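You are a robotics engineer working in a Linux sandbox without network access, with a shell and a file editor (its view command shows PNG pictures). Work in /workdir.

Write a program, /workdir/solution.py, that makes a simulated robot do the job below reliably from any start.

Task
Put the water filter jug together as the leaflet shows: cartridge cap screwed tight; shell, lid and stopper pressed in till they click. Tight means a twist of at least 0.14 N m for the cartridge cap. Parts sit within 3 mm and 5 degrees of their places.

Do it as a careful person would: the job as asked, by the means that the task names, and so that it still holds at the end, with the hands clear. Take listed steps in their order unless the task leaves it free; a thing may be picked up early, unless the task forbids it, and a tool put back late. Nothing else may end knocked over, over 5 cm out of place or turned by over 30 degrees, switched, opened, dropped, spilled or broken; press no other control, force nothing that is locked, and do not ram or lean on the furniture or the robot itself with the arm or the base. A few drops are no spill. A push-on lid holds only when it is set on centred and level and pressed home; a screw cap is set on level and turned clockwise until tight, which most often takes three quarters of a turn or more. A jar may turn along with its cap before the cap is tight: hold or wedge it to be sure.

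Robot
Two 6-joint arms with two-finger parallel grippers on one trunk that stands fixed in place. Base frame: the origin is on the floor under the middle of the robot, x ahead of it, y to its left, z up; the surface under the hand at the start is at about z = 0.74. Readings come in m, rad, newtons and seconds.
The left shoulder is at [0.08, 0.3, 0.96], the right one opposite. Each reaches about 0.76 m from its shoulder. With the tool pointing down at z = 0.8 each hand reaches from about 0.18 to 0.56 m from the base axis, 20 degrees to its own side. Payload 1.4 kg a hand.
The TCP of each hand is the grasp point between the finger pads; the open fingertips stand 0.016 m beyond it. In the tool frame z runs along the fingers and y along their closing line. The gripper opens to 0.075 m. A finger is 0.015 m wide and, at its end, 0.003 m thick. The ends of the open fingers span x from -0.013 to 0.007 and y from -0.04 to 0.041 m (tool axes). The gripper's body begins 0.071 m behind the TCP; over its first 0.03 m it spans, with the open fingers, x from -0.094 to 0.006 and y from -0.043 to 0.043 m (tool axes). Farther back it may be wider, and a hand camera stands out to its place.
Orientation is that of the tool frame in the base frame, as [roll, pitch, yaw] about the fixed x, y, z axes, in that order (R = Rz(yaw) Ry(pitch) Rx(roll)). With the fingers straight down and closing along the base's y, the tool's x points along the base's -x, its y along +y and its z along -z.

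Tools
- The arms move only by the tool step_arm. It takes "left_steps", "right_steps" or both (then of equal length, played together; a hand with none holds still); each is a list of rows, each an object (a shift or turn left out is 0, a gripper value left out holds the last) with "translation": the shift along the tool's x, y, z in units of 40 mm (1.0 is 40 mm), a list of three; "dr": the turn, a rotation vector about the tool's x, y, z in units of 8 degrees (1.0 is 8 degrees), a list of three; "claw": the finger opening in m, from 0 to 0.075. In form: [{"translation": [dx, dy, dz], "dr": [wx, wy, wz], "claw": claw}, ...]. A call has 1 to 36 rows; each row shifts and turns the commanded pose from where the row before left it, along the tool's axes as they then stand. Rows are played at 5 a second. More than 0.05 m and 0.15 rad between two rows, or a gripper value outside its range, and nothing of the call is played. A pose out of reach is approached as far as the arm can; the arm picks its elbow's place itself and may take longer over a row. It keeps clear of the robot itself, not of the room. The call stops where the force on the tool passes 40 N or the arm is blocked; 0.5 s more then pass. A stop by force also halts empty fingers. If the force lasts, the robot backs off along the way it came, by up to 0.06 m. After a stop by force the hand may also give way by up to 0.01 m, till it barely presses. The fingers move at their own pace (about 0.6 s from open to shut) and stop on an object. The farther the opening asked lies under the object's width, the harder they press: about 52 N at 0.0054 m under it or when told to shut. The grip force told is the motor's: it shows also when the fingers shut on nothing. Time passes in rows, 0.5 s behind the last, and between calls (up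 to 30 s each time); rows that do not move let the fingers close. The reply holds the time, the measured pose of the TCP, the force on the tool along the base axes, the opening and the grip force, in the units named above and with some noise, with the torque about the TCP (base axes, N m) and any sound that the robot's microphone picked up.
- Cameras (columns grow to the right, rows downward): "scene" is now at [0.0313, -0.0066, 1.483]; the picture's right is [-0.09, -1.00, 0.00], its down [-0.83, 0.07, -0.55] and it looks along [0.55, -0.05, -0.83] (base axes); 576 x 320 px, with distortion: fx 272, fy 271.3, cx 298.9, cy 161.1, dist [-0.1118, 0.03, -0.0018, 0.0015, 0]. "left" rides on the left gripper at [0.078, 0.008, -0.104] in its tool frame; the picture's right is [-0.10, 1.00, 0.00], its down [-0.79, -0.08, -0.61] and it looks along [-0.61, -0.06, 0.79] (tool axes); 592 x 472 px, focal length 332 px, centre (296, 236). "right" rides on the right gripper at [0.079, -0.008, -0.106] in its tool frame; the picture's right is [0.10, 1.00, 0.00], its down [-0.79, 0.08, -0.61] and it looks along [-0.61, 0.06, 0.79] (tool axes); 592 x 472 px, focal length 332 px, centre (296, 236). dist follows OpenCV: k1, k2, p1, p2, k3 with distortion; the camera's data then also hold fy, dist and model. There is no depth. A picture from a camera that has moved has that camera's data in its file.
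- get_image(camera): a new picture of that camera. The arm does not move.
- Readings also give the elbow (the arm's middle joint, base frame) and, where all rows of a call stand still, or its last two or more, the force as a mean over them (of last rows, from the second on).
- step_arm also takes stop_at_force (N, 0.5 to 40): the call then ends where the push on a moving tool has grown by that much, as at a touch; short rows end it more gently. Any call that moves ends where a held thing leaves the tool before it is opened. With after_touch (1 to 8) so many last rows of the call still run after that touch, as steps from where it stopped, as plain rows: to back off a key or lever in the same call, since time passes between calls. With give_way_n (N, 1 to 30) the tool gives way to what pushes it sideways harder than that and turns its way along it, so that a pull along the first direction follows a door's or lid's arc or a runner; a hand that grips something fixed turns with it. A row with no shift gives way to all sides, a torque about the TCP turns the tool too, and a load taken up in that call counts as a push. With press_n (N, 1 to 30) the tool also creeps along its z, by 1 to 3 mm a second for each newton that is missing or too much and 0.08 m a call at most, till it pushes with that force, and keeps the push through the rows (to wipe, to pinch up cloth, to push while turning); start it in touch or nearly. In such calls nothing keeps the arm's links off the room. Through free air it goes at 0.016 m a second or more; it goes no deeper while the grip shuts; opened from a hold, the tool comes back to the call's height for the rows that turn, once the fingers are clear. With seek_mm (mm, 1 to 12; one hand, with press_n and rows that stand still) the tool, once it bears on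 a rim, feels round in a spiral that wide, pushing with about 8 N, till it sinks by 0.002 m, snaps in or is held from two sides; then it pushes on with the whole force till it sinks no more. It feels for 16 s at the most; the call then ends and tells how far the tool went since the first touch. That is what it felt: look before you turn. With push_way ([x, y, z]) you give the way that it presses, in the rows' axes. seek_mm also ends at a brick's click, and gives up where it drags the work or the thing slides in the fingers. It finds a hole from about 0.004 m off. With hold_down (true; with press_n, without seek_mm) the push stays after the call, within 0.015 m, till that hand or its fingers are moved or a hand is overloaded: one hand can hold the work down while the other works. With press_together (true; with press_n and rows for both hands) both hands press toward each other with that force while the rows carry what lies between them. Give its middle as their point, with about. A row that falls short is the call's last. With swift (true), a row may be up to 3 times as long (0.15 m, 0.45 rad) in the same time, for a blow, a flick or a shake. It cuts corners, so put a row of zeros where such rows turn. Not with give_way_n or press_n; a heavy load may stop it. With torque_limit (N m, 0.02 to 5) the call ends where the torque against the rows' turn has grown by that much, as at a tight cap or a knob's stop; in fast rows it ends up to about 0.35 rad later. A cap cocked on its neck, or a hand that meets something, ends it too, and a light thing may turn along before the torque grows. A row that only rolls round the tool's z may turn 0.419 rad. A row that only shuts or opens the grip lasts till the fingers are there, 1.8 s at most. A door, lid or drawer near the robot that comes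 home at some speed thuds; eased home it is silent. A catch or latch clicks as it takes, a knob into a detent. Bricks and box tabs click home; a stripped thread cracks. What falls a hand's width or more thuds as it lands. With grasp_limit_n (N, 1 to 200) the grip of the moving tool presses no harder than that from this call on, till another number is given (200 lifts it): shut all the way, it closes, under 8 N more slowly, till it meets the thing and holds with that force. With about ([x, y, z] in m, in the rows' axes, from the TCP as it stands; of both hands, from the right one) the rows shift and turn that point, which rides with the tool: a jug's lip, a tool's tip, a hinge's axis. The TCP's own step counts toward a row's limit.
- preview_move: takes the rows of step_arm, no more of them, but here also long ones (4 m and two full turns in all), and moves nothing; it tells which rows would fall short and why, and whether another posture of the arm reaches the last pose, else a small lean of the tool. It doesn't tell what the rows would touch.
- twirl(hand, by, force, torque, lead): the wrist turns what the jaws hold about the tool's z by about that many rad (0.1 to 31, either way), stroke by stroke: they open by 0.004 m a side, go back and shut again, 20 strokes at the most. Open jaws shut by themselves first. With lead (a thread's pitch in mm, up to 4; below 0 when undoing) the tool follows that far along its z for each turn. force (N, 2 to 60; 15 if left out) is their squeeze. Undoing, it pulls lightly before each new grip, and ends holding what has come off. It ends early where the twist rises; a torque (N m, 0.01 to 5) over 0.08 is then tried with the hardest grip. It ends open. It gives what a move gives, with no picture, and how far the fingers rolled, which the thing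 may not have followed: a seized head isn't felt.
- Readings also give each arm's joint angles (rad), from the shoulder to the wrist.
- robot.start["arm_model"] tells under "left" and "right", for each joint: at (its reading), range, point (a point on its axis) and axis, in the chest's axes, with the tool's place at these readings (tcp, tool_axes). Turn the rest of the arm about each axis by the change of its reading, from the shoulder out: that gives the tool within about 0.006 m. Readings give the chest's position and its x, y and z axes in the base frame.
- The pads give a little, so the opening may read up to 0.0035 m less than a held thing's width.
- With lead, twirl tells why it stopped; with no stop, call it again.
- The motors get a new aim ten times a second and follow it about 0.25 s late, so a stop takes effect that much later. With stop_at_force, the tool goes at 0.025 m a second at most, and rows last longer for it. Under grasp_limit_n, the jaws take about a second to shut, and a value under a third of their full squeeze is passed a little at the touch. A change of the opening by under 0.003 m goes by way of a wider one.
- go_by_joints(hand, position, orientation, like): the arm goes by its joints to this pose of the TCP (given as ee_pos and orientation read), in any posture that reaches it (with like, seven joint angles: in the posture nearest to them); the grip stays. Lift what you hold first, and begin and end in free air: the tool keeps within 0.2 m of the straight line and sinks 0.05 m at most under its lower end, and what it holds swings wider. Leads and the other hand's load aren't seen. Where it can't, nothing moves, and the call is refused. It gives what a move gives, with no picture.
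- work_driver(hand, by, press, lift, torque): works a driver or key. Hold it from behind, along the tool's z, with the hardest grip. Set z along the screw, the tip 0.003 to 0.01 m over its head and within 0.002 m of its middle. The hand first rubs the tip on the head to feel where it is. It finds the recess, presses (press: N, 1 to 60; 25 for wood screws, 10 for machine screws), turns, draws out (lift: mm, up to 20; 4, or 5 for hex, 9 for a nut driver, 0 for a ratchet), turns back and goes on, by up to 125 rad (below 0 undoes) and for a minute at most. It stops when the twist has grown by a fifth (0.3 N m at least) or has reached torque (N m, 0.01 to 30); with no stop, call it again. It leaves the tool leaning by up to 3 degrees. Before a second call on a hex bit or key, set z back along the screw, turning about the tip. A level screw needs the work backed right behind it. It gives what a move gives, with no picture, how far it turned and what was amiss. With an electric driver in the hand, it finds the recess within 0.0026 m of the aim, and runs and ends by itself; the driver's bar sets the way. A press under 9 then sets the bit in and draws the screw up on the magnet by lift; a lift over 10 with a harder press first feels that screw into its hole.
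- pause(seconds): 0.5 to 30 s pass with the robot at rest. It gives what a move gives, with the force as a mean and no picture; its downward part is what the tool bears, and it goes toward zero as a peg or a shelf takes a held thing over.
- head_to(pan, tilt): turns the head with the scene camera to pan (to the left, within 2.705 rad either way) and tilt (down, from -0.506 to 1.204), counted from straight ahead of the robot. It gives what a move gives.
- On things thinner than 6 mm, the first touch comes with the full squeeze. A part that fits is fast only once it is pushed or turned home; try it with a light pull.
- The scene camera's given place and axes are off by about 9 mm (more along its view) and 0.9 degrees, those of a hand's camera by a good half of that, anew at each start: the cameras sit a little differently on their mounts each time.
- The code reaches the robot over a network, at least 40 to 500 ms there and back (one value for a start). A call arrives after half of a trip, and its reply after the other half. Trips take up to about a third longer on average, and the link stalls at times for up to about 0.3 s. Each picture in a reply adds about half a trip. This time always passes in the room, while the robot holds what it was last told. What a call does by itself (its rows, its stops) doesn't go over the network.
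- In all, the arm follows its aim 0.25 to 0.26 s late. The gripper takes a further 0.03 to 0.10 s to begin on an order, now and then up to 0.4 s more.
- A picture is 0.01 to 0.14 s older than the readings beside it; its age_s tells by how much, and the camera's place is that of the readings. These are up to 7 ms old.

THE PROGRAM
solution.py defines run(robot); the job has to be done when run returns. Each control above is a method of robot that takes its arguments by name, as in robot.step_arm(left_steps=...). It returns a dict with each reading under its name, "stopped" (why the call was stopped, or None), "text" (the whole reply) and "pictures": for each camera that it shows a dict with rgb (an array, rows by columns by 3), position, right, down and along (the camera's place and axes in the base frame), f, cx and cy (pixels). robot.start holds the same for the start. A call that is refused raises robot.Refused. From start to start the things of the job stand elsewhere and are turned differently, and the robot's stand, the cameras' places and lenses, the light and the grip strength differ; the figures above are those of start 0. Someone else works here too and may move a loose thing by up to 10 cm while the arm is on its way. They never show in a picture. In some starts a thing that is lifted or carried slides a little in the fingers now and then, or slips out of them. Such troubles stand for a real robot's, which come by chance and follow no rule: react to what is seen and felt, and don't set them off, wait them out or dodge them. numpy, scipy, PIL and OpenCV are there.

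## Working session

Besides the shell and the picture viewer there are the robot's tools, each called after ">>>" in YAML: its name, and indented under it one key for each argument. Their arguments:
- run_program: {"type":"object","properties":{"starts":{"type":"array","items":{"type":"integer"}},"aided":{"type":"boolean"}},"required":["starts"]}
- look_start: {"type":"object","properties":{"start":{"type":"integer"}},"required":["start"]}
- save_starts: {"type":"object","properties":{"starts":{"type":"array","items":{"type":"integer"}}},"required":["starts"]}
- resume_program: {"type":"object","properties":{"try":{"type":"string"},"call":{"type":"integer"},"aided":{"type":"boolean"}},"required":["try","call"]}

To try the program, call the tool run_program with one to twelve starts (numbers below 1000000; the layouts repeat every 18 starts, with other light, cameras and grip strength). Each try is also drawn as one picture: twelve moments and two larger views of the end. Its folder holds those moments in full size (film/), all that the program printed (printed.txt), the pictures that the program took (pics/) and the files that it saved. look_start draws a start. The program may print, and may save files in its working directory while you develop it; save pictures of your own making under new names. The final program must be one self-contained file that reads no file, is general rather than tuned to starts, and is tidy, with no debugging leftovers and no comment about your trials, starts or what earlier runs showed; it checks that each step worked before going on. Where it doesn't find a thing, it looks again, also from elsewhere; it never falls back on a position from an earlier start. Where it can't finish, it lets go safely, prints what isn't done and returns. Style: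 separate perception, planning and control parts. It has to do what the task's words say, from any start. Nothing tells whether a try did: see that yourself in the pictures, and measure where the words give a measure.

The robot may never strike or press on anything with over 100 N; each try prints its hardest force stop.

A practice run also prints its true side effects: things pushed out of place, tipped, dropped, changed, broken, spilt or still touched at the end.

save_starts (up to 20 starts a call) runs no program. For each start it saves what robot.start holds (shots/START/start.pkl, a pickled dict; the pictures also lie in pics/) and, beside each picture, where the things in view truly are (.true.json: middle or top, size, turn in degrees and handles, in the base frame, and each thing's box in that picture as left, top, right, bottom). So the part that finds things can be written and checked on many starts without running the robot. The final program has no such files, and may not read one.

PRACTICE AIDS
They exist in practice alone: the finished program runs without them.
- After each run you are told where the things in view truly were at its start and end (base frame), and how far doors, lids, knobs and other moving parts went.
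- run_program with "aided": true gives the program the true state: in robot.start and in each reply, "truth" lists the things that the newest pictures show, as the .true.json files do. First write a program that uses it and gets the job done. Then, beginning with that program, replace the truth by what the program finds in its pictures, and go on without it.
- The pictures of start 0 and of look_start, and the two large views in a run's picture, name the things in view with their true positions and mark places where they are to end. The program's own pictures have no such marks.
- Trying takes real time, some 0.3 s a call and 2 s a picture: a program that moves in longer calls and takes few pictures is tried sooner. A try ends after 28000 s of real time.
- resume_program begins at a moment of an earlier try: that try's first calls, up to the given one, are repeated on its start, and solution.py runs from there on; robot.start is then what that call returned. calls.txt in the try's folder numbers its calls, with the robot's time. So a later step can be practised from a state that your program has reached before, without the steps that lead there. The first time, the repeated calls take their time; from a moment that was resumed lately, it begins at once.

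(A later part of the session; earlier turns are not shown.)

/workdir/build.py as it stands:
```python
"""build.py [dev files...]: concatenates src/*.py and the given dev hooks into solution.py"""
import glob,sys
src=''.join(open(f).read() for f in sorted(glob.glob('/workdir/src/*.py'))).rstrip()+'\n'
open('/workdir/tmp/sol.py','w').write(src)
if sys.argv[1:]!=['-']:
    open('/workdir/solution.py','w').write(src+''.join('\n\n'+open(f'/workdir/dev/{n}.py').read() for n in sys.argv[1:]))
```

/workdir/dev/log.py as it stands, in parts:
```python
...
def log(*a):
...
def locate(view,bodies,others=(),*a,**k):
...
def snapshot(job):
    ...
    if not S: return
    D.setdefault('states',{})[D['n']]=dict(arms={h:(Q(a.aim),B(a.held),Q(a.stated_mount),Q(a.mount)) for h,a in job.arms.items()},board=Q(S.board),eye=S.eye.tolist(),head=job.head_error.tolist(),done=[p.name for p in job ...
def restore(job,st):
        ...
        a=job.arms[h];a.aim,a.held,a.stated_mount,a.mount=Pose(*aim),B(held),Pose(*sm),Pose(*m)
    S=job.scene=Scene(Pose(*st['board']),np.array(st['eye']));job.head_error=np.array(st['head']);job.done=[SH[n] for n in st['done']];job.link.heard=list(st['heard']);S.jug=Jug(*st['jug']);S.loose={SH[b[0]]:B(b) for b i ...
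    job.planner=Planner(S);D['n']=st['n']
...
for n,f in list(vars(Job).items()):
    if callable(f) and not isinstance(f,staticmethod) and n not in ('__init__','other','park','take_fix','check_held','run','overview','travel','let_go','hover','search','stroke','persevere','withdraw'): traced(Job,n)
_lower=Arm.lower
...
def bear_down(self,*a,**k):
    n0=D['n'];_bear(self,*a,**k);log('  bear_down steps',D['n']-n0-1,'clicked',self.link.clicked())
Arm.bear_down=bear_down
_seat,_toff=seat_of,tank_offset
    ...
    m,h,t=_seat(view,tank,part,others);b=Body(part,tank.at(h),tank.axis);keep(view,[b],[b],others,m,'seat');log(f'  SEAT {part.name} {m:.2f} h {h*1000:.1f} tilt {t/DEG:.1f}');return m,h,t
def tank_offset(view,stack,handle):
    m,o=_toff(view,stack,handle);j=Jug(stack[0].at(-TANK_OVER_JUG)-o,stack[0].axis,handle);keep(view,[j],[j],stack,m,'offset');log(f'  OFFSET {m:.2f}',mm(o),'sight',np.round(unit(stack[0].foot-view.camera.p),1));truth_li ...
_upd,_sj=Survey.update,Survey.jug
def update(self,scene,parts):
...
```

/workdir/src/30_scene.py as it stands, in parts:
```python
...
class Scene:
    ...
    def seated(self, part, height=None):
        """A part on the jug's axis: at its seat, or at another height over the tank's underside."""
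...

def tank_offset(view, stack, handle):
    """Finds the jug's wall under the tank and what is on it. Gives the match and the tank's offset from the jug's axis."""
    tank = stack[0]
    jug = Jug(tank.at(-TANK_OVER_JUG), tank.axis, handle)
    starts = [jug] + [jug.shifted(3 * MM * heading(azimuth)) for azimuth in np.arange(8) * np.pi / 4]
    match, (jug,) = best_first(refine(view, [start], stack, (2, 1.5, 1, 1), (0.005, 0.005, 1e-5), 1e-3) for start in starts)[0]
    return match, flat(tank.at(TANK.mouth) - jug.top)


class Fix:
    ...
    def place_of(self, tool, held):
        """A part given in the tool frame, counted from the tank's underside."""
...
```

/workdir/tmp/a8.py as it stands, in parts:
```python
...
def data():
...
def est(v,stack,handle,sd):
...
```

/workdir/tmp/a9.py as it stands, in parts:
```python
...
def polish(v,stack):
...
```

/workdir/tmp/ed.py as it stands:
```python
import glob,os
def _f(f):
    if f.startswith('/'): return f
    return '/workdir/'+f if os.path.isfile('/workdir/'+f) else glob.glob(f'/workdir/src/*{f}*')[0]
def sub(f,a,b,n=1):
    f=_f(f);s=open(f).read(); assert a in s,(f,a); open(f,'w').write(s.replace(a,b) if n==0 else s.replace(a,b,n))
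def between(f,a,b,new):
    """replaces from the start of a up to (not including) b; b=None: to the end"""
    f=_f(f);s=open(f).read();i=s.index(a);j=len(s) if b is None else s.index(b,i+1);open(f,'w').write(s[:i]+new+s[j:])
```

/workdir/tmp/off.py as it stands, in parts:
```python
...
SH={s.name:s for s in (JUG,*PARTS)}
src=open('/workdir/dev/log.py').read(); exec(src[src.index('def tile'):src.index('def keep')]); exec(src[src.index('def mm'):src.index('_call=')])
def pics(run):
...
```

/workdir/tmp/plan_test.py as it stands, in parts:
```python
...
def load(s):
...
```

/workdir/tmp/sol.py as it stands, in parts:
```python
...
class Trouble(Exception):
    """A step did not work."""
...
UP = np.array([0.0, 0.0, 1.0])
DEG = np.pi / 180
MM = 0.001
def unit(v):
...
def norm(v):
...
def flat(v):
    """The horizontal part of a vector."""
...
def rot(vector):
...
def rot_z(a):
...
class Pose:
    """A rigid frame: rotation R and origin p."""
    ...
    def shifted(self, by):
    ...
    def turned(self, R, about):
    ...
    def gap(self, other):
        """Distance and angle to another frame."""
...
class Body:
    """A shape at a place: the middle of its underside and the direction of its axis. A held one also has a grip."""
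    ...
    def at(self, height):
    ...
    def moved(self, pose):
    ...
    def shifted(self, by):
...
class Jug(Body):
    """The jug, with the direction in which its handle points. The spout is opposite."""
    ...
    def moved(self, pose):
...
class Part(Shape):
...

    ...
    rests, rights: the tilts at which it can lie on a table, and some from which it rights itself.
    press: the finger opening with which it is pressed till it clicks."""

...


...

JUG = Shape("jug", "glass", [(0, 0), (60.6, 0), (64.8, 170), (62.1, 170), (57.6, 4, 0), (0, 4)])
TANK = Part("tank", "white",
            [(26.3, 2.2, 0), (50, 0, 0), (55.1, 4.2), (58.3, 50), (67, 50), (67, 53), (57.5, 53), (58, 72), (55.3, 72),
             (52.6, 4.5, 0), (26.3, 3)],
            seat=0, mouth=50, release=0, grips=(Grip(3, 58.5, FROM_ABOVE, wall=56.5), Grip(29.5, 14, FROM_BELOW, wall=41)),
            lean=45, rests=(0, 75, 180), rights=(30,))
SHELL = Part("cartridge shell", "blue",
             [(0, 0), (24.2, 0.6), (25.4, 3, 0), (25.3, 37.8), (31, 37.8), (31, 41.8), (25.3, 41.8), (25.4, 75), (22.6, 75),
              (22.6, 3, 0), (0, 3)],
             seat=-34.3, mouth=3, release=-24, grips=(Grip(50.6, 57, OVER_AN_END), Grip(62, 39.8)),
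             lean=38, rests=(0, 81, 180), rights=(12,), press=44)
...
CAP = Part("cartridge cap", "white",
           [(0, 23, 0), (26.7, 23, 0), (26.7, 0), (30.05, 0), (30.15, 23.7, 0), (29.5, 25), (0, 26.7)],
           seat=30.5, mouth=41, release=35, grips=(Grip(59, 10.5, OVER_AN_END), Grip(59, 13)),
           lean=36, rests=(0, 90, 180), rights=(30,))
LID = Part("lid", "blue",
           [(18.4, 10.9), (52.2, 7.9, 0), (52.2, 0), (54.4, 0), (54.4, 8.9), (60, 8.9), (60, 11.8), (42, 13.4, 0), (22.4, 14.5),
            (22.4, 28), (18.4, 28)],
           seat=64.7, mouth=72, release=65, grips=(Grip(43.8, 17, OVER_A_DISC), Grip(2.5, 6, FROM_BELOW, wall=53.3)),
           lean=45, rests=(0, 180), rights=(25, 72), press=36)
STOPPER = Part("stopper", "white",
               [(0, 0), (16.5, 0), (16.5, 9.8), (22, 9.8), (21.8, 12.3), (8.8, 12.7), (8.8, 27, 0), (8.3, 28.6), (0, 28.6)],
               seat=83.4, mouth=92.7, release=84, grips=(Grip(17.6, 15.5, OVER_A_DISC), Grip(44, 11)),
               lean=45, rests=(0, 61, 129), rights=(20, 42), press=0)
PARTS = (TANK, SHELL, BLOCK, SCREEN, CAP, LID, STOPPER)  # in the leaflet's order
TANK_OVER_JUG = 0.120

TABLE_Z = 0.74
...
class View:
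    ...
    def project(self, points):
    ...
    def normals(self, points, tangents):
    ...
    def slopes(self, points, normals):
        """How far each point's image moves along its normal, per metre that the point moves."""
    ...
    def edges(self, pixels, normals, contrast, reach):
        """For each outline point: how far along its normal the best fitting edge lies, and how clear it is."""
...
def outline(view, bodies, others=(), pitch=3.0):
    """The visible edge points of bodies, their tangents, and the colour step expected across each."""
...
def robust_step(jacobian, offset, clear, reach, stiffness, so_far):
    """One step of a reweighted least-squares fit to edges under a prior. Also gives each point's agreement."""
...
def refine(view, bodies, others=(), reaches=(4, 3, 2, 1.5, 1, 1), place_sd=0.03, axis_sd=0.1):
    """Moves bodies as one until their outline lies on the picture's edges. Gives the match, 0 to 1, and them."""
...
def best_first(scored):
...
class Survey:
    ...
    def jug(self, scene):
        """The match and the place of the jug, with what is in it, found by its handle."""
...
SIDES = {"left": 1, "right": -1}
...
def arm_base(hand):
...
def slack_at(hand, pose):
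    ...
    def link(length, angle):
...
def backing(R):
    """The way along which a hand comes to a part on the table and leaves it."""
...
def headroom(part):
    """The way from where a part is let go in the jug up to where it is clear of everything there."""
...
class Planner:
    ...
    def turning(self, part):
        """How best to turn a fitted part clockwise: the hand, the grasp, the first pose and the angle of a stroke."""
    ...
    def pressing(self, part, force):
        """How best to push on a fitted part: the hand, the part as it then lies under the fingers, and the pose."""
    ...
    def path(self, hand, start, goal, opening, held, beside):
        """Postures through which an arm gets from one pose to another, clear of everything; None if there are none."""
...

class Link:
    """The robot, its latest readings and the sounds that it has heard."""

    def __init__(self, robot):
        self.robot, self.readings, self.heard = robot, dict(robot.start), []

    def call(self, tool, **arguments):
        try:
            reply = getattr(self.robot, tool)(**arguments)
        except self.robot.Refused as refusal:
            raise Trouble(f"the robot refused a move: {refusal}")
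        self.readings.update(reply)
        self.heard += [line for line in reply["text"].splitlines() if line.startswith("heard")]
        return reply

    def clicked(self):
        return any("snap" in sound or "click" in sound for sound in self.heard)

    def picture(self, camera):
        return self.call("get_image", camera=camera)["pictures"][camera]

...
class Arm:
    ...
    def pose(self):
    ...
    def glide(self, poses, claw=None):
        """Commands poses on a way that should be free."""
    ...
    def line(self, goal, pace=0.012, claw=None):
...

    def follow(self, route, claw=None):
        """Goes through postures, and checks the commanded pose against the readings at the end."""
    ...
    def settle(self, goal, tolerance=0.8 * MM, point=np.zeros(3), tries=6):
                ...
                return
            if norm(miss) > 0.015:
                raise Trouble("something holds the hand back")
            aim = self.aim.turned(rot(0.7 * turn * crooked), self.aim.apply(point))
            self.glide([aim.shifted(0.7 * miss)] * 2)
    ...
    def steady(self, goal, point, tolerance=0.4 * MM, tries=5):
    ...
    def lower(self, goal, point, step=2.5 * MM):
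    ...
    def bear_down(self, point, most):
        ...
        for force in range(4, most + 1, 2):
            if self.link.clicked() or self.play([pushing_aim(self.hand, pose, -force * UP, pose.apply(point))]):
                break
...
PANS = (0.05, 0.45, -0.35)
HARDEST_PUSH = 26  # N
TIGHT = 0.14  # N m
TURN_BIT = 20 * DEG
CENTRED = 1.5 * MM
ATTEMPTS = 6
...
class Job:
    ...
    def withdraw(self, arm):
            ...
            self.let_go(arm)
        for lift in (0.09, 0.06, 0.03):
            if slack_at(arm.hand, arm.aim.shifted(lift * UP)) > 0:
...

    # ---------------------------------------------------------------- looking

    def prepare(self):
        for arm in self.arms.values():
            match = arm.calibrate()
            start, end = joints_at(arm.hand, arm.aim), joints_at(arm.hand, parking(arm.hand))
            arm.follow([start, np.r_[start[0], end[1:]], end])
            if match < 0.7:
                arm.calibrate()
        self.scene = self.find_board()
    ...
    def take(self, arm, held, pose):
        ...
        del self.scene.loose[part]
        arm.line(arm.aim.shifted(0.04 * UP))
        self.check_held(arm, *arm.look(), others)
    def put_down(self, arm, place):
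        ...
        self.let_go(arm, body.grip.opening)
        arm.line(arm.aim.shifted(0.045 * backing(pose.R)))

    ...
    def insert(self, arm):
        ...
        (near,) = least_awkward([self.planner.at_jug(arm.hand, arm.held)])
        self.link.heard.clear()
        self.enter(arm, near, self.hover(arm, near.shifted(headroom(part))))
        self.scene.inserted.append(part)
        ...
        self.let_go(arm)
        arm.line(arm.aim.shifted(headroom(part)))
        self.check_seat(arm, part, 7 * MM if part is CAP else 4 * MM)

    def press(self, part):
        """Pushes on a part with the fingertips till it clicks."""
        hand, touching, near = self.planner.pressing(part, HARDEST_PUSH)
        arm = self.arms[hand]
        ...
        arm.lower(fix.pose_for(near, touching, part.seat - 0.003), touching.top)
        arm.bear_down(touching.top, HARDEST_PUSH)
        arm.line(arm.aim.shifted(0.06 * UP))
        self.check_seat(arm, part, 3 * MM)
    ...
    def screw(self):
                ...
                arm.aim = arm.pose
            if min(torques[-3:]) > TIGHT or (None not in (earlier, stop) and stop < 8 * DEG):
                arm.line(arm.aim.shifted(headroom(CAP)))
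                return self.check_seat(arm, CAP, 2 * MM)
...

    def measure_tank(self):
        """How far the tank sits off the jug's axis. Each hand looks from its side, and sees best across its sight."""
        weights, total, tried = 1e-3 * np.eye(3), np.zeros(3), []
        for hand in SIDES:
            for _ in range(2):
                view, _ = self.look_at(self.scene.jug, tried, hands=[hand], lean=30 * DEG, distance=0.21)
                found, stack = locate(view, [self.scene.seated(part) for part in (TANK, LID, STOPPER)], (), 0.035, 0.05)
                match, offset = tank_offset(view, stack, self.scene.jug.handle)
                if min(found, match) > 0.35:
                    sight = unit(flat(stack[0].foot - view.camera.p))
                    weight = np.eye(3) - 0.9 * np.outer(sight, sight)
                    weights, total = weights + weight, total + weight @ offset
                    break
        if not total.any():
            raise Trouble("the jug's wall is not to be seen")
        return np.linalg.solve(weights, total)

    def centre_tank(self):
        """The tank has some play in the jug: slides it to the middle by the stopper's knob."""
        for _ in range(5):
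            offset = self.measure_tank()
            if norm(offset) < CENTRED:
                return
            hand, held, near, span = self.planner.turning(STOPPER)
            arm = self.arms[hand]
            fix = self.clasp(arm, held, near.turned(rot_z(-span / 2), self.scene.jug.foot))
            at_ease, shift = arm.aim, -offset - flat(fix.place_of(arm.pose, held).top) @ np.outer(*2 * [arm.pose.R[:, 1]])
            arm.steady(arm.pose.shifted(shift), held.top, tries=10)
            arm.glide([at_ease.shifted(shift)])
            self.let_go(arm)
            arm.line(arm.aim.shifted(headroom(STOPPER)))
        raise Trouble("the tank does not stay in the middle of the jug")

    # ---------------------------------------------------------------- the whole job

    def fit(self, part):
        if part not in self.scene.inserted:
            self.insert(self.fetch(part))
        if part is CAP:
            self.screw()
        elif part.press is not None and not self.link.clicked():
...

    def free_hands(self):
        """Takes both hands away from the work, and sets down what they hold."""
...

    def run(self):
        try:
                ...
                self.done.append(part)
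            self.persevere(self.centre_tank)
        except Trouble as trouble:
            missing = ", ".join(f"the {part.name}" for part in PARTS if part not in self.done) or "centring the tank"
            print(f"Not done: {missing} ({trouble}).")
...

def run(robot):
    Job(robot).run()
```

View /workdir/tmp/v1.png

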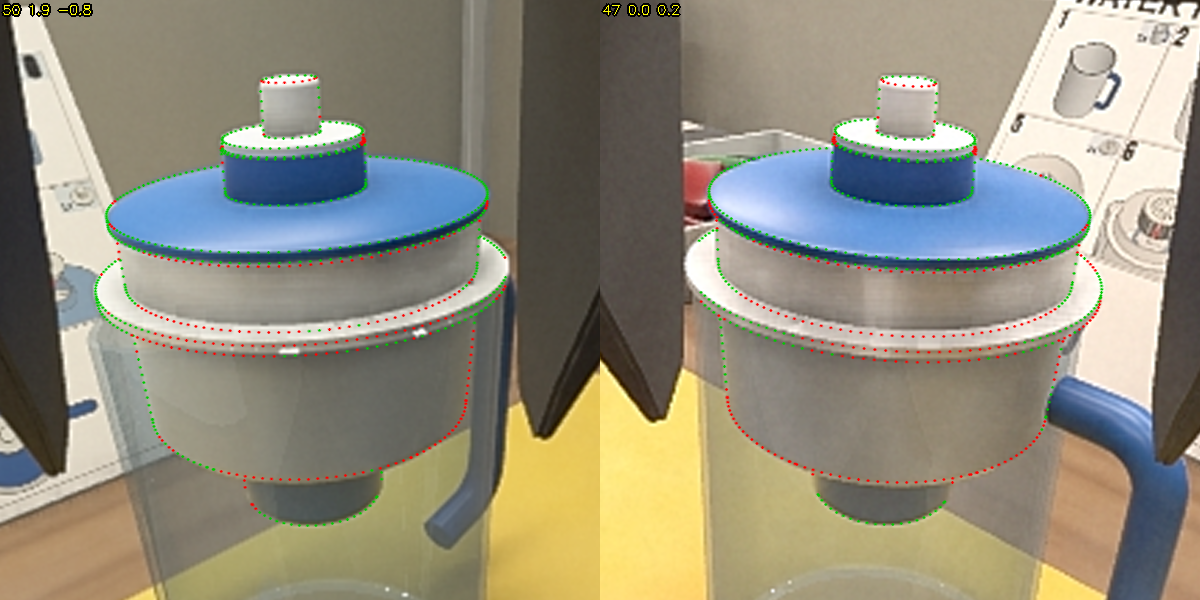

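```bash
cd /workdir/tmp; cat > a10.py <<'E'
from a9 import *
def terms(view,bodies,others,reach,pivot):
    points,tangents,contrast=outline(view,bodies,others);normals=view.normals(points,tangents)
    slope=view.slopes(points,normals)
    return (np.c_[slope,np.cross(points-pivot,slope)],*view.edges(view.project(points),normals,contrast,reach))
def joint(view,stack,jug,reaches=(3,3,2,2,1.5,1.5,1.5)):
    for reach in reaches:
        pivot=jug.top
        (a,*ta),(b,*tb)=terms(view,stack,(),reach,pivot),terms(view,[jug],stack,reach,pivot)
        step,ag=robust_step(np.block([[a,0*a[:,:2]],[b,b[:,:2]]]),*np.c_[ta,tb],reach,1e3*np.eye(8),np.zeros(8))
        P=Pose().turned(rot(step[3:6]),pivot).shifted(step[:3]);stack=[s.moved(P) for s in stack];jug=jug.moved(P).shifted([*step[6:],0])
    return ag.mean(),stack,jug
if not os.path.exists('offs.pkl'):
  C=[];seen=set()
  for run,v,r,t in data():
    stack=r['others'];stack=stack+[Body(SHELL,stack[0].at(SHELL.seat),stack[0].axis)]
    m1,stack=polish(v,stack);m,o,j=est(v,stack,r['found'][0].handle,1e-3);C.append((run,r['pic'],stack[0].foot,stack[0].axis,j.foot,j.handle))
  pickle.dump(C,open('offs.pkl','wb'))
C={c[:2]:c[2:] for c in pickle.load(open('offs.pkl','rb'))};R=[]
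for run,v,r,t in data():
    f,ax,jf,h=C[run,r['pic']];stack=[Body(p,f+p.seat*ax,ax) for p in (TANK,LID,STOPPER,SHELL)];j=Jug(jf,ax,h)
    s=unit(flat(f-v.camera.p));a=np.cross(UP,s);o=flat(stack[0].at(TANK.mouth)-j.top);row=[int(run[-2:]),s[1]>0,(o-t)@a*1e3,(o-t)@s*1e3]
    m,stack,j=joint(v,stack,j);o=flat(stack[0].at(TANK.mouth)-j.top);R.append(row+[(o-t)@a*1e3,(o-t)@s*1e3])
R=np.array(R)
for side in (0,1):
    A=R[R[:,1]==side];G=np.array([A[A[:,0]==k].mean(0) for k in np.unique(A[:,0])]);print(side,'mean',G.mean(0)[2:],'sd',G.std(0)[2:],'all sd',A.std(0)[2:]);print(G[:,[0,4,5]].T)
E
OMP_NUM_THREADS=1 python a10.py
```

```text
0 mean [-0.  -1.5 -0.  -1.5] sd [0.7 1.4 0.8 1.2] all sd [1.  1.5 1.  1.2]
[[37.  38.  42.  43.  44.  45.  47.  50.  51. ]
 [ 0.2  0.3 -0.  -0.   0.  -0.9 -1.2  1.7 -0.3]
 [-0.4 -0.3 -2.2 -2.9 -1.6 -1.  -4.  -0.2 -1.2]]
1 mean [-0.1 -1.5 -0.  -1.4] sd [0.7 0.9 0.6 0.8] all sd [1.  1.  1.  0.9]
[[37.  38.  42.  43.  44.  45.  47.  50.  51. ]
 [-0.2  1.1 -0.3  0.7  0.1 -0.6 -0.  -0.8 -0.4]
 [-2.1 -1.5 -1.7 -0.5 -2.5 -1.8 -0.  -0.8 -1.4]]
```

```bash
cd /workdir/tmp; python - <<'E'
from ed import *
sub('10_','[(0, 0), (60.6, 0), (64.8, 170), (62.1, 170), (57.6, 4, 0), (0, 4)]','[(0, 0), (60.3, 0), (64.5, 170), (61.8, 170), (57.3, 4, 0), (0, 4)]')
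sub('10_','''    press: the finger opening with which it is pressed till it clicks."""''','''    press: the finger opening with which it is pressed till it, or what is under it, clicks."""''')
sub('10_','lean=36, rests=(0, 90, 180), rights=(30,))','lean=36, rests=(0, 90, 180), rights=(30,), press=20)')
sub('10_','''TANK_OVER_JUG = 0.120''','''CLICKING = (SHELL, LID, STOPPER)
TANK_OVER_JUG = 0.120''')
between('30_','def tank_offset','    jug = Jug(tank.at(-TANK','''def tank_offset(view, stack, handle):
    """Finds the tank with what is on it, and the jug's wall below. Gives the match and the tank's offset from the jug's axis."""
    _, stack = locate(view, stack, (), 0.035, 0.05)
    sight = unit(flat(stack[0].foot - view.camera.p))
    shifts = [MM * (farther * sight + higher * UP) for farther in (-8, 0, 8) for higher in (-3, 0, 3)]
    found, stack = best_first(refine(view, [b.shifted(shift) for b in stack], (), (6, 4, 3, 2, 1.5, 1, 1)) for shift in shifts)[0]
    tank = stack[0]
''')
sub('30_','    return match, flat(tank.at(TANK.mouth) - jug.top)','    return min(found, match), flat(tank.at(TANK.mouth) - jug.top)')
between('60_','class Link:','    def picture','''class Link:
    """The robot, its latest readings, and how many clicks are still to be heard: a joint that pops open adds one."""

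    def __init__(self, robot):
        self.robot, self.readings, self.clicks_due = robot, dict(robot.start), 0

    def call(self, tool, **arguments):
        try:
            reply = getattr(self.robot, tool)(**arguments)
        except self.robot.Refused as refusal:
            raise Trouble(f"the robot refused a move: {refusal}")
        self.readings.update(reply)
        heard = " ".join(line for line in reply["text"].splitlines() if line.startswith("heard"))
        self.clicks_due = max(0, self.clicks_due + heard.count("pop") - heard.count("snap") - heard.count("click"))
        return reply

''')
sub('60_','if self.link.clicked() or self.play','if not self.link.clicks_due or self.play')
sub('60_','''            if norm(miss) > 0.015:
                raise Trouble("something holds the hand back")
''','''            strained = self.aim.gap(self.pose)[0] > 0.011
            if norm(miss) > (0.004 if strained else 0.015):
                raise Trouble("something holds the hand back")
            if strained:
                return
''')
sub('60_','''    def follow(self''','''    def back_off(self, shift):
        """Takes the hand away by a shift. It leans outward or stops short where the joints require it."""
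        sideways = np.cross(unit(flat(self.aim.p - arm_base(self.hand))), UP)
        goals = [Pose(rot(nod * DEG * sideways) @ self.aim.R, self.aim.p + share * shift)
                 for share in (1, 0.7, 0.4) for nod in (0, 3, 6)]
        self.line(next((goal for goal in goals if slack_at(self.hand, goal) > 0), self.aim))

    def follow(self''')
between('70_','        for lift in (0.09, 0.06, 0.03):','    # ---------------------------------------------------------------- looking','''        arm.back_off(0.09 * UP)

''')
sub('70_','arm.line(arm.aim.shifted(0.04 * UP))','arm.back_off(0.04 * UP)')
sub('70_','arm.line(arm.aim.shifted(0.045 * backing(pose.R)))','arm.back_off(0.045 * backing(pose.R))')
sub('70_','arm.line(arm.aim.shifted(headroom(part)))','arm.back_off(headroom(part))')
sub('70_','arm.line(arm.aim.shifted(0.06 * UP))','arm.back_off(0.06 * UP)')
sub('70_','arm.line(arm.aim.shifted(headroom(CAP)))','arm.back_off(headroom(CAP))')
sub('70_','        self.link.heard.clear()\n','        if part in CLICKING:\n            self.link.clicks_due = 1\n')
sub('70_','stop < 8 * DEG','stop < 12 * DEG')
between('70_','    def measure_tank','    def free_hands','''    def measure_tank(self):
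        """How far the tank sits off the jug's axis. Each hand looks from its side, and sees best across its sight."""
        weights, total, tried = 1e-3 * np.eye(3), np.zeros(3), []
        stack = [self.scene.seated(part) for part in self.scene.inserted if part in (TANK, *CLICKING)]
        for hand in SIDES:
            for _ in range(2):
                view, _ = self.look_at(self.scene.jug, tried, hands=[hand], lean=30 * DEG, distance=0.21)
                match, offset = tank_offset(view, stack, self.scene.jug.handle)
                if match > 0.33:
                    sight = unit(flat(stack[0].foot - view.camera.p))
                    weight = np.eye(3) - 0.7 * np.outer(sight, sight)
                    weights, total = weights + weight, total + weight @ offset
                    break
        if not total.any():
            raise Trouble("the jug's wall is not to be seen")
        return np.linalg.solve(weights, total)

    def centre_tank(self, tolerance):
        """The tank has some play in the jug: slides it to the middle by the lid's neck."""
        for attempt in range(5):
            offset = self.measure_tank()
            if norm(offset) < max(tolerance, 0.6 * MM * attempt):
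                return
            hand, held, near, span = self.planner.turning(LID)
            arm = self.arms[hand]
            fix = self.clasp(arm, held, near.turned(rot_z(-span / 2), self.scene.jug.foot))
            pulled = flat(fix.place_of(arm.pose, held).top) @ np.outer(*2 * [arm.pose.R[:, 1]])  # by the fingers as they shut
            at_ease, shift = arm.aim, -0.85 * offset - pulled
            arm.steady(arm.pose.shifted(shift), held.top, tries=10)
            arm.glide([at_ease.shifted(shift)])
            self.let_go(arm)
            arm.back_off(headroom(LID) + 0.015 * UP)
        raise Trouble("the tank does not stay in the middle of the jug")

    def latch(self, part):
        """Presses on a part while a click is due. One that sits in its place and stays silent is noted."""
        if part.press is None:
            return
        for force in (FIRM_PUSH, FIRM_PUSH + 8):
            if self.link.clicks_due:
                self.press(part, force)
        if self.link.clicks_due:
            self.link.clicks_due = 0
            print(f"Not certain: the {part.name} sits in its place, but no click was heard.")

    # ---------------------------------------------------------------- the whole job

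    def fit(self, part):
        if part not in self.scene.inserted:
            self.insert(self.fetch(part))
        if part is CAP:
            self.screw()
        self.latch(part)
        if part in CENTRED:
            self.centre_tank(CENTRED[part])
            self.latch(part)

''')
sub('70_','CENTRED = 1.5 * MM','CENTRED = {LID: 1.3 * MM, STOPPER: 2.2 * MM}  # how near the jug\'s axis the tank is to be seen once these are on')
sub('70_','''    def press(self, part):''','''    def press(self, part, force):''')
sub('70_','self.planner.pressing(part, HARDEST_PUSH)','self.planner.pressing(part, force)')
sub('70_','arm.bear_down(touching.top, HARDEST_PUSH)','arm.bear_down(touching.top, force)')
sub('70_','HARDEST_PUSH','FIRM_PUSH',0)
sub('70_','''            self.persevere(self.centre_tank)
''','')
sub('70_',''' or "centring the tank"''','')
sub('dev/log.py',"heard=list(job.link.heard)","heard=job.link.clicks_due")
sub('dev/log.py',"job.link.heard=list(st['heard'])","job.link.clicks_due=st['heard'] if isinstance(st['heard'],int) else 0")
sub('dev/log.py',"'clicked',self.link.clicked())","'due',self.link.clicks_due)")
sub('dev/log.py',"m,o=_toff(view,stack,handle);j=","D['depth']+=1;m,o=_toff(view,stack,handle);D['depth']-=1;j=")
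sub('dev/log.py',"'stroke','persevere'","'stroke','latch','persevere'")
E
cd ..; python build.py truthscene log; cat tmp/mock.py
```

```text
"""mock.py N...: runs solution.py on a kinematic mock with perfect vision; catches Python errors and planning dead ends"""
import sys,os,json,pickle,glob,time,numpy as np
from scipy.spatial.transform import Rotation
def play(n,verbose):
    os.makedirs('/tmp/mock',exist_ok=True);os.chdir('/tmp/mock')
    src=open('/workdir/solution.py').read()
    cut=src.index('# ---- development logging') if '# ---- development logging' in src else len(src)
    G={'__name__':'sol'};exec(compile(src[:cut],'/workdir/solution.py','exec'),G)
    Pose,rot=G['Pose'],G['rot']
    G['locate']=lambda view,bodies,*a,**k:(0.8,list(bodies))
    G['refine']=lambda view,bodies,*a,**k:(0.8,list(bodies))
    G['recognise']=lambda view,scene,guess,*a,**k:(0.8,guess)
    G['recognise_on_jug']=lambda view,scene,part:(0.8,scene.seated(part))
    G['calibrate_mount']=lambda shots,stated:(0.9,stated)
    G['Survey'].update=lambda *a:None;G['Survey'].jug=lambda s,scene:(.6,scene.jug)
    G['seat_of']=lambda v,t,part,o:(.8,part.seat,0);offs=[1e-4,1e-4,.003,.003]
    G['tank_offset']=lambda *a:(.8,np.array([offs.pop() if offs else 1e-4,0,0]))
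    if os.path.exists('/workdir/tmp/mock_extra.py'): exec(open('/workdir/tmp/mock_extra.py').read(),G)
    exec(open('/workdir/dev/truthscene.py').read(),G)
    start=pickle.load(open(f'/workdir/shots/{n}/start.pkl','rb'))
    T={t['name']:t for f in glob.glob(f'/workdir/shots/{n}/pics/*.true.json') for t in json.load(open(f))['things']}
    start['truth']=list(T.values())
    exec(compile('\n'*src[:cut].count('\n')+src[cut:],'/workdir/solution.py','exec'),G)
    G['Job'].find_board=lambda self:G['truth_scene'](T)
    if 'keep' in G: G['keep']=lambda *a:None
    class R:
        class Refused(Exception): pass
        def __init__(s):
            s.start=start;s.t=0;s.w={h:.075 for h in G['SIDES']};s.tw=0
            s.c={h:Pose(Rotation.from_euler('xyz',start[h+'_orientation']).as_matrix(),start[h+'_ee_pos']) for h in s.w}
            s.m={h:s.c[h].inverse()@G['camera_of'](start['pictures'][h]) for h in s.w}
        def reply(s):
            r={'stopped':None,'text':'heard: snap','time':s.t,'pictures':{}}
            for h,c in s.c.items(): r.update({h+'_ee_pos':c.p.tolist(),h+'_orientation':Rotation.from_matrix(c.R).as_euler('xyz').tolist(),h+'_grip_width':s.w[h],h+'_ft_force':[0,0,0],h+'_wrist_torque':[0,0,.4*(s.tw>54)]})
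            return r
        def step_arm(s,left_steps=None,right_steps=None,**k):
            for h,rows in (('left',left_steps),('right',right_steps)):
                if rows is None: continue
                json.dumps(rows);assert 1<=len(rows)<=36
                for r in rows:
                    t,d=np.array(r['translation'])*.04,np.array(r['dr'])*np.pi*8/180
                    assert np.linalg.norm(t)<.05 and np.linalg.norm(d)<.15
                    s.c[h]=s.c[h]@Pose(rot(d),t);s.t+=.2
                    if 'claw' in r:
                        f=sys._getframe();w=0
                        while f:
                            if f.f_code.co_name in('take','clasp'): w=f.f_locals['held'].grip.width-.001;break
                            f=f.f_back
                        s.w[h]=max(r['claw'],w)
            s.tw+=sys._getframe(5).f_code.co_name=='twist' or sys._getframe(4).f_code.co_name=='twist';s.t+=.8;return s.reply()
        def pause(s,seconds): s.t+=seconds;return s.reply()
        def head_to(s,**k): return s.reply()
        def get_image(s,camera):
            p=dict(start['pictures'][camera])
            if camera in s.c:
                c=s.c[camera]@s.m[camera];p.update(position=c.p,right=c.R[:,0],down=c.R[:,1],along=c.R[:,2])
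            return {'stopped':None,'text':'','pictures':{camera:p},'truth':start['truth']}
    r=R();t0=time.time();print(n,end=': ');G['run'](r)
    if 'LOG' in G:
        L=open('log.txt').read()
        if 'Traceback' in L and ('Trouble:' not in L or verbose): print(L[L.index('Traceback'):][-900:])
    else: print(f'sim {r.t:.0f} cpu {time.time()-t0:.0f}')
for n in sys.argv[1:]: play(int(n),len(sys.argv)==2)
```

```bash
cd /workdir/tmp; python - <<'E'
from ed import *
sub('70_','''    def prepare(self):
        for arm''','''    def unfold(self):
        """Finds how the cameras sit on the hands, and swings the arms out of the head's view."""
        for arm''')
sub('70_','''                arm.calibrate()
        self.scene = self.find_board()''','''                arm.calibrate()

    def get_bearings(self):
        self.head_error = np.zeros(3)
        self.scene = self.find_board()''')
between('70_','    def run(self):','def run(robot)','''    def finish(self):
        """Leaves both hands empty and clear. What can't be carried to a free place is let down where it is."""
        for attempt in range(4):
            try:
                for arm in self.arms.values():
                    if arm.held and attempt > 1:
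                        arm.lower(arm.pose.shifted((TABLE_Z - arm.pose.p[2]) * UP), arm.held.centre)
                        self.let_go(arm)
                return self.free_hands()
            except Trouble as trouble:
                print(f"The hands are not clear yet ({trouble}).")

    def run(self):
        try:
            self.unfold()
            self.persevere(self.get_bearings)
            for part in PARTS:
                self.persevere(self.fit, part)
                self.done.append(part)
        except Trouble as trouble:
            missing = ", ".join(f"the {part.name}" for part in PARTS if part not in self.done)
            print(f"Not done: {missing} ({trouble}).")
        if self.scene:
            self.finish()


''')
sub('tmp/mock.py',"offs=[1e-4,1e-4,.003,.003]","offs=[1e-4,1e-4,.003,.003]*2")
E
cd ..; python build.py truthscene log; cd tmp; export OMP_NUM_THREADS=1; sed -i "s#'/tmp/mock'#f'/tmp/mock{n}'#g" mock.py; python mock.py 0 1 2 3 4 5 6 7 8 > c1.txt 2>&1 & python mock.py 9 10 11 12 13 14 15 16 17 > c2.txt 2>&1; wait; cat c1.txt c2.txt | cut -c1-200; grep TROUBLE /tmp/mock?*/log.txt; python cover.py 8 9
```

```text
0: calls 557 sim 866 wall 8 cpu 8
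1: calls 590 sim 905 wall 32 cpu 31
2: calls 592 sim 932 wall 14 cpu 14
3: calls 524 sim 806 wall 6 cpu 6
4: calls 559 sim 870 wall 14 cpu 14
5: calls 560 sim 876 wall 9 cpu 9
6: calls 619 sim 948 wall 14 cpu 14
7: calls 591 sim 924 wall 26 cpu 26
8: calls 558 sim 876 wall 31 cpu 31
9: calls 590 sim 922 wall 33 cpu 32
10: calls 526 sim 813 wall 5 cpu 5
11: calls 586 sim 886 wall 12 cpu 11
12: calls 525 sim 828 wall 5 cpu 5
13: calls 528 sim 825 wall 5 cpu 5
14: calls 622 sim 958 wall 22 cpu 22
15: calls 557 sim 853 wall 10 cpu 9
16: calls 528 sim 820 wall 6 cpu 6
17: calls 589 sim 914 wall 16 cpu 16
8 27s block: rW75(2)>12(4) r35(0)>J(2)
9 25s shell: r40(0)>0(0) l20(0)>J(2) | block: lW75(2)>12(4) l25(0)>J(1)
```

>>> run_program:
  starts: [58,63,65,68,62,55,56,61,71,60]
  aided: true

```text
start 58: the program ran to its end; ended at 980 s after 659 calls; force stops 0; side effects: none; picture: runs/016_start58/film.png
truly, at the start (base frame, m): filter tank middle [0.498, 0.259, 0.792], turned 81.0 degrees; carbon block middle [0.57, -0.167, 0.761], turned 90.0 degrees; filter screen middle [0.266, 0.011, 0.758], turned -142.0 degrees; cartridge shell middle [0.532, 0.012, 0.777], turned 125.0 degrees; cartridge cap middle [0.348, -0.084, 0.769], turned 8.0 degrees; tank lid middle [0.297, 0.364, 0.77], turned 58.0 degrees; filler stopper middle [0.442, 0.461, 0.754], turned 135.0 degrees; filter jug middle [0.392, 0.065, 0.841], turned -90.0 degrees; filter board middle [0.392, 0.09, 0.748], turned -90.0 degrees; red napkin middle [0.653, 0.562, 0.775], its own corners [[0.611, 0.551, 0.753], [0.702, 0.497, 0.746], [0.78, 0.563, 0.763], [0.607, 0.668, 0.745]], 40% lying open; filter leaflet middle [0.773, 0.149, 0.873], turned -107.0 degrees; blue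 tea towel middle [0.707, 0.594, 0.759], its own corners [[0.594, 0.641, 0.747], [0.7, 0.598, 0.745], [0.86, 0.529, 0.746], [0.702, 0.474, 0.745]], 23% lying open; linen basket middle [0.727, 0.573, 0.772], turned 0.0 degrees
truly, at the end (base frame, m): filter tank middle [0.391, 0.087, 0.912], turned 58.0 degrees; cartridge shell middle [0.391, 0.087, 0.88], turned 158.0 degrees; tank lid middle [0.391, 0.087, 0.954], turned -51.0 degrees; filler stopper middle [0.391, 0.087, 0.973], turned 85.0 degrees
calls 659 sim 980 wall 1620 cpu 85

start 63: the program ran to its end; ended at 890 s after 587 calls; force stops 0; side effects: none; picture: runs/016_start63/film.png
truly, at the start (base frame, m): filter tank middle [0.472, 0.245, 0.792], turned -90.0 degrees; carbon block middle [0.285, -0.006, 0.761], turned 88.0 degrees; filter screen middle [0.461, -0.276, 0.75], turned -151.0 degrees; cartridge shell middle [0.594, -0.125, 0.777], turned -166.0 degrees; cartridge cap middle [0.35, -0.171, 0.769], turned -7.0 degrees; tank lid middle [0.388, 0.43, 0.768], turned -92.0 degrees; filler stopper middle [0.303, 0.141, 0.754], turned -178.0 degrees; filter jug middle [0.442, 0.065, 0.841], turned -90.0 degrees; filter board middle [0.442, 0.09, 0.748], turned -90.0 degrees; filter leaflet middle [0.786, 0.2, 0.873], turned -70.0 degrees; red napkin middle [0.703, 0.562, 0.775], its own corners [[0.661, 0.551, 0.753], [0.752, 0.497, 0.746], [0.83, 0.563, 0.763], [0.657, 0.668, 0.745]], 40% lying open
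truly, at the end (base frame, m): filter tank middle [0.442, 0.093, 0.912], turned -108.0 degrees; cartridge shell middle [0.442, 0.093, 0.88], turned -52.0 degrees; tank lid middle [0.442, 0.093, 0.954], turned -169.0 degrees; filler stopper middle [0.442, 0.093, 0.973], turned -148.0 degrees
calls 587 sim 890 wall 1479 cpu 78

start 65: the program ran to its end; ended at 929 s after 607 calls; force stops 0; side effects: none; picture: runs/016_start65/film.png
truly, at the start (base frame, m): filter tank middle [0.561, 0.188, 0.776], turned 91.0 degrees; carbon block middle [0.392, -0.401, 0.761], turned -3.0 degrees; filter screen middle [0.425, -0.245, 0.766], turned -166.0 degrees; cartridge shell middle [0.548, -0.196, 0.777], turned -62.0 degrees; cartridge cap middle [0.259, -0.089, 0.762], turned 96.0 degrees; tank lid middle [0.306, 0.312, 0.766], turned 103.0 degrees; filler stopper middle [0.487, 0.3, 0.77], turned 73.0 degrees; filter jug middle [0.392, -0.035, 0.841], turned -90.0 degrees; red napkin middle [0.653, 0.462, 0.775], its own corners [[0.611, 0.451, 0.753], [0.702, 0.397, 0.746], [0.78, 0.463, 0.763], [0.607, 0.568, 0.745]], 40% lying open; filter board middle [0.392, -0.01, 0.748], turned -90.0 degrees; blue tea towel middle [0.707, 0.494, 0.759], its own corners [[0.594, 0.541, 0.747], [0.7, 0.498, 0.745], [0.86, 0.429, 0.746], [0.702, 0.374, 0.745]], 23% lying open; linen basket middle [0.727, 0.473, 0.772], turned 0.0 degrees; green dish cloth middle [0.789, 0.477, 0.772], its own corners [[0.716, 0.391, 0.755], [0.86, 0.402, 0.745], [0.81, 0.47, 0.803], [0.697, 0.542, 0.805]], 32% lying open
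truly, at the end (base frame, m): filter tank middle [0.39, -0.012, 0.912], turned 68.0 degrees; cartridge shell middle [0.39, -0.012, 0.88], turned -40.0 degrees; tank lid middle [0.39, -0.012, 0.954], turned -36.0 degrees; filler stopper middle [0.39, -0.012, 0.973], turned 32.0 degrees
calls 607 sim 929 wall 1616 cpu 67

start 68: the program ran to its end; ended at 1332 s after 680 calls; force stops 0; side effects: none; picture: runs/016_start68/film.png
truly, at the start (base frame, m): filter tank middle [0.476, 0.259, 0.787], turned 86.0 degrees; carbon block middle [0.414, -0.266, 0.771], turned -148.0 degrees; filter screen middle [0.214, -0.12, 0.758], turned -99.0 degrees; cartridge shell middle [0.531, -0.092, 0.77], turned 89.0 degrees; cartridge cap middle [0.463, -0.182, 0.765], turned -164.0 degrees; tank lid middle [0.235, 0.405, 0.764], turned -171.0 degrees; filler stopper middle [0.342, 0.294, 0.77], turned 176.0 degrees; filter jug middle [0.342, 0.065, 0.841], turned -90.0 degrees; filter board middle [0.342, 0.09, 0.748], turned -90.0 degrees; filter leaflet middle [0.674, 0.203, 0.873], turned -91.0 degrees; red napkin middle [0.603, 0.562, 0.775], its own corners [[0.561, 0.551, 0.753], [0.652, 0.497, 0.746], [0.73, 0.563, 0.763], [0.557, 0.668, 0.745]], 40% lying open; blue tea towel middle [0.657, 0.594, 0.759], its own corners [[0.544, 0.641, 0.747], [0.65, 0.598, 0.745], [0.81, 0.529, 0.746], [0.652, 0.474, 0.745]], 23% lying open; linen basket middle [0.677, 0.573, 0.772], turned 0.0 degrees
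truly, at the end (base frame, m): filter tank middle [0.344, 0.094, 0.912], turned 56.0 degrees; cartridge shell middle [0.344, 0.094, 0.88], turned 123.0 degrees; tank lid middle [0.344, 0.094, 0.954], turned -108.0 degrees; filler stopper middle [0.344, 0.094, 0.973], turned -163.0 degrees
calls 680 sim 1332 wall 2157 cpu 241

start 62: the program ran to its end; ended at 926 s after 643 calls; force stops 0; side effects: none; picture: runs/016_start62/film.png
truly, at the start (base frame, m): filter tank middle [0.642, 0.142, 0.785], turned -3.0 degrees; carbon block middle [0.33, 0.087, 0.761], turned -91.0 degrees; filter screen middle [0.354, -0.195, 0.75], turned 138.0 degrees; cartridge shell middle [0.35, -0.039, 0.777], turned -169.0 degrees; cartridge cap middle [0.578, -0.317, 0.769], turned 78.0 degrees; tank lid middle [0.424, 0.212, 0.77], turned 176.0 degrees; filler stopper middle [0.508, 0.347, 0.754], turned 50.0 degrees; filter jug middle [0.492, -0.035, 0.841], turned -90.0 degrees; filter board middle [0.492, -0.01, 0.748], turned -90.0 degrees; red napkin middle [0.753, 0.462, 0.775], its own corners [[0.711, 0.451, 0.753], [0.802, 0.397, 0.746], [0.88, 0.463, 0.763], [0.707, 0.568, 0.745]], 40% lying open
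truly, at the end (base frame, m): filter tank middle [0.494, -0.006, 0.912], turned -58.0 degrees; cartridge shell middle [0.494, -0.006, 0.88], turned 149.0 degrees; tank lid middle [0.494, -0.006, 0.954], turned 156.0 degrees; filler stopper middle [0.494, -0.006, 0.973], turned 70.0 degrees
calls 643 sim 926 wall 1543 cpu 100

start 55: the program ran to its end; ended at 1017 s after 743 calls; force stops 0; side effects: none; picture: runs/016_start55/film.png
truly, at the start (base frame, m): filter tank middle [0.422, 0.295, 0.792], turned -90.0 degrees; carbon block middle [0.283, 0.127, 0.787], turned -161.0 degrees; filter screen middle [0.511, 0.039, 0.761], turned 57.0 degrees; cartridge shell middle [0.301, -0.102, 0.793], turned 171.0 degrees; cartridge cap middle [0.562, -0.043, 0.753], turned 13.0 degrees; tank lid middle [0.348, 0.402, 0.77], turned -90.0 degrees; filler stopper middle [0.553, 0.314, 0.754], turned -38.0 degrees; filter jug middle [0.392, 0.115, 0.841], turned -90.0 degrees; filter board middle [0.392, 0.14, 0.748], turned -90.0 degrees; filter leaflet middle [0.753, 0.147, 0.873], turned -91.0 degrees; red napkin middle [0.653, 0.612, 0.775], its own corners [[0.611, 0.601, 0.753], [0.702, 0.547, 0.746], [0.78, 0.613, 0.763], [0.607, 0.718, 0.745]], 40% lying open
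truly, at the end (base frame, m): filter tank middle [0.405, 0.154, 0.912], turned -94.0 degrees; cartridge shell middle [0.405, 0.154, 0.88], turned -150.0 degrees; tank lid middle [0.405, 0.154, 0.954], turned -160.0 degrees; filler stopper middle [0.405, 0.154, 0.973], turned -58.0 degrees
calls 743 sim 1017 wall 1696 cpu 92

start 56: the program ran to its end; ended at 888 s after 589 calls; force stops 0; side effects: none; picture: runs/016_start56/film.png
truly, at the start (base frame, m): filter tank middle [0.472, 0.295, 0.792], turned -90.0 degrees; carbon block middle [0.301, 0.077, 0.771], turned -87.0 degrees; filter screen middle [0.536, -0.062, 0.766], turned 33.0 degrees; cartridge shell middle [0.382, -0.253, 0.77], turned 11.0 degrees; cartridge cap middle [0.572, 0.113, 0.762], turned 47.0 degrees; tank lid middle [0.397, 0.476, 0.769], turned 69.0 degrees; filler stopper middle [0.537, 0.498, 0.754], turned 131.0 degrees; filter jug middle [0.442, 0.115, 0.841], turned -90.0 degrees; filter board middle [0.442, 0.14, 0.748], turned -90.0 degrees; filter leaflet middle [0.816, 0.155, 0.873], turned -93.0 degrees; red napkin middle [0.703, 0.612, 0.775], its own corners [[0.661, 0.601, 0.753], [0.752, 0.547, 0.746], [0.83, 0.613, 0.763], [0.657, 0.718, 0.745]], 40% lying open
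truly, at the end (base frame, m): filter tank middle [0.443, 0.143, 0.912], turned -118.0 degrees; cartridge shell middle [0.443, 0.143, 0.88], turned -78.0 degrees; tank lid middle [0.443, 0.143, 0.954], turned -11.0 degrees; filler stopper middle [0.443, 0.143, 0.973], turned 72.0 degrees
calls 589 sim 887 wall 1486 cpu 64

start 61: the program ran to its end; ended at 754 s after 362 calls; force stops 0; side effects: none; picture: runs/016_start61/film.png
truly, at the start (base frame, m): filter tank middle [0.564, 0.258, 0.792], turned -104.0 degrees; carbon block middle [0.422, -0.07, 0.787], turned -116.0 degrees; filter screen middle [0.611, -0.22, 0.762], turned -106.0 degrees; cartridge shell middle [0.678, -0.105, 0.77], turned 85.0 degrees; cartridge cap middle [0.507, -0.269, 0.761], turned 10.0 degrees; tank lid middle [0.458, 0.443, 0.765], turned -172.0 degrees; filler stopper middle [0.432, 0.297, 0.77], turned -128.0 degrees; filter jug middle [0.492, 0.065, 0.841], turned -90.0 degrees; filter board middle [0.492, 0.09, 0.748], turned -90.0 degrees; filter leaflet middle [0.821, 0.143, 0.873], turned -103.0 degrees
truly, at the end (base frame, m): filter tank middle [0.492, 0.094, 0.912], turned -114.0 degrees; carbon block middle [0.492, 0.094, 0.878], turned -147.0 degrees; filter screen middle [0.611, -0.22, 0.761], turned -107.0 degrees; cartridge shell middle [0.492, 0.094, 0.88], turned 155.0 degrees; cartridge cap middle [0.507, -0.27, 0.761], turned 10.0 degrees; tank lid middle [0.458, 0.443, 0.765], turned -172.0 degrees; filler stopper middle [0.432, 0.297, 0.77], turned -128.0 degrees
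Not done: the screen, the cartridge cap, the lid, the stopper (the screen is not where it was).
calls 362 sim 754 wall 1219 cpu 271

start 71: the program ran to its end; ended at 1592 s after 958 calls; force stops 0; side effects: none; picture: runs/016_start71/film.png
truly, at the start (base frame, m): filter tank middle [0.472, 0.195, 0.792], turned -90.0 degrees; carbon block middle [0.619, -0.163, 0.761], turned 93.0 degrees; filter screen middle [0.311, -0.067, 0.75], turned -59.0 degrees; cartridge shell middle [0.34, -0.212, 0.793], turned -4.0 degrees; cartridge cap middle [0.492, -0.262, 0.769], turned 36.0 degrees; tank lid middle [0.46, 0.399, 0.764], turned 27.0 degrees; filler stopper middle [0.581, 0.35, 0.754], turned 3.0 degrees; filter jug middle [0.442, 0.015, 0.841], turned -90.0 degrees; filter board middle [0.442, 0.04, 0.748], turned -90.0 degrees; pitted date middle [0.589, 0.822, 0.759], turned -3.0 degrees; red napkin middle [0.703, 0.512, 0.775], its own corners [[0.661, 0.501, 0.753], [0.752, 0.447, 0.746], [0.83, 0.513, 0.763], [0.657, 0.618, 0.745]], 40% lying open; pitted date middle [0.589, 0.87, 0.759], turned 6.0 degrees
truly, at the end (base frame, m): filter tank middle [0.445, 0.037, 0.912], turned -95.0 degrees; cartridge shell middle [0.445, 0.037, 0.88], turned -29.0 degrees; tank lid middle [0.445, 0.037, 0.954], turned -38.0 degrees; filler stopper middle [0.445, 0.037, 0.973], turned -36.0 degrees
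calls 958 sim 1592 wall 2399 cpu 93

start 60: the program ran to its end; ended at 1022 s after 699 calls; force stops 0; side effects: none; picture: runs/016_start60/film.png
truly, at the start (base frame, m): filter tank middle [0.522, 0.295, 0.792], turned -90.0 degrees; carbon block middle [0.639, 0.052, 0.771], turned -80.0 degrees; filter screen middle [0.397, -0.129, 0.766], turned 145.0 degrees; cartridge shell middle [0.644, -0.156, 0.777], turned -159.0 degrees; cartridge cap middle [0.537, -0.212, 0.762], turned -169.0 degrees; tank lid middle [0.442, 0.474, 0.769], turned 53.0 degrees; filler stopper middle [0.598, 0.461, 0.77], turned 77.0 degrees; filter jug middle [0.492, 0.115, 0.841], turned -90.0 degrees
truly, at the end (base frame, m): filter tank middle [0.495, 0.14, 0.912], turned -112.0 degrees; cartridge shell middle [0.495, 0.14, 0.88], turned -56.0 degrees; tank lid middle [0.495, 0.14, 0.954], turned -23.0 degrees; filler stopper middle [0.495, 0.14, 0.973], turned 37.0 degrees
calls 699 sim 1022 wall 1779 cpu 77
```

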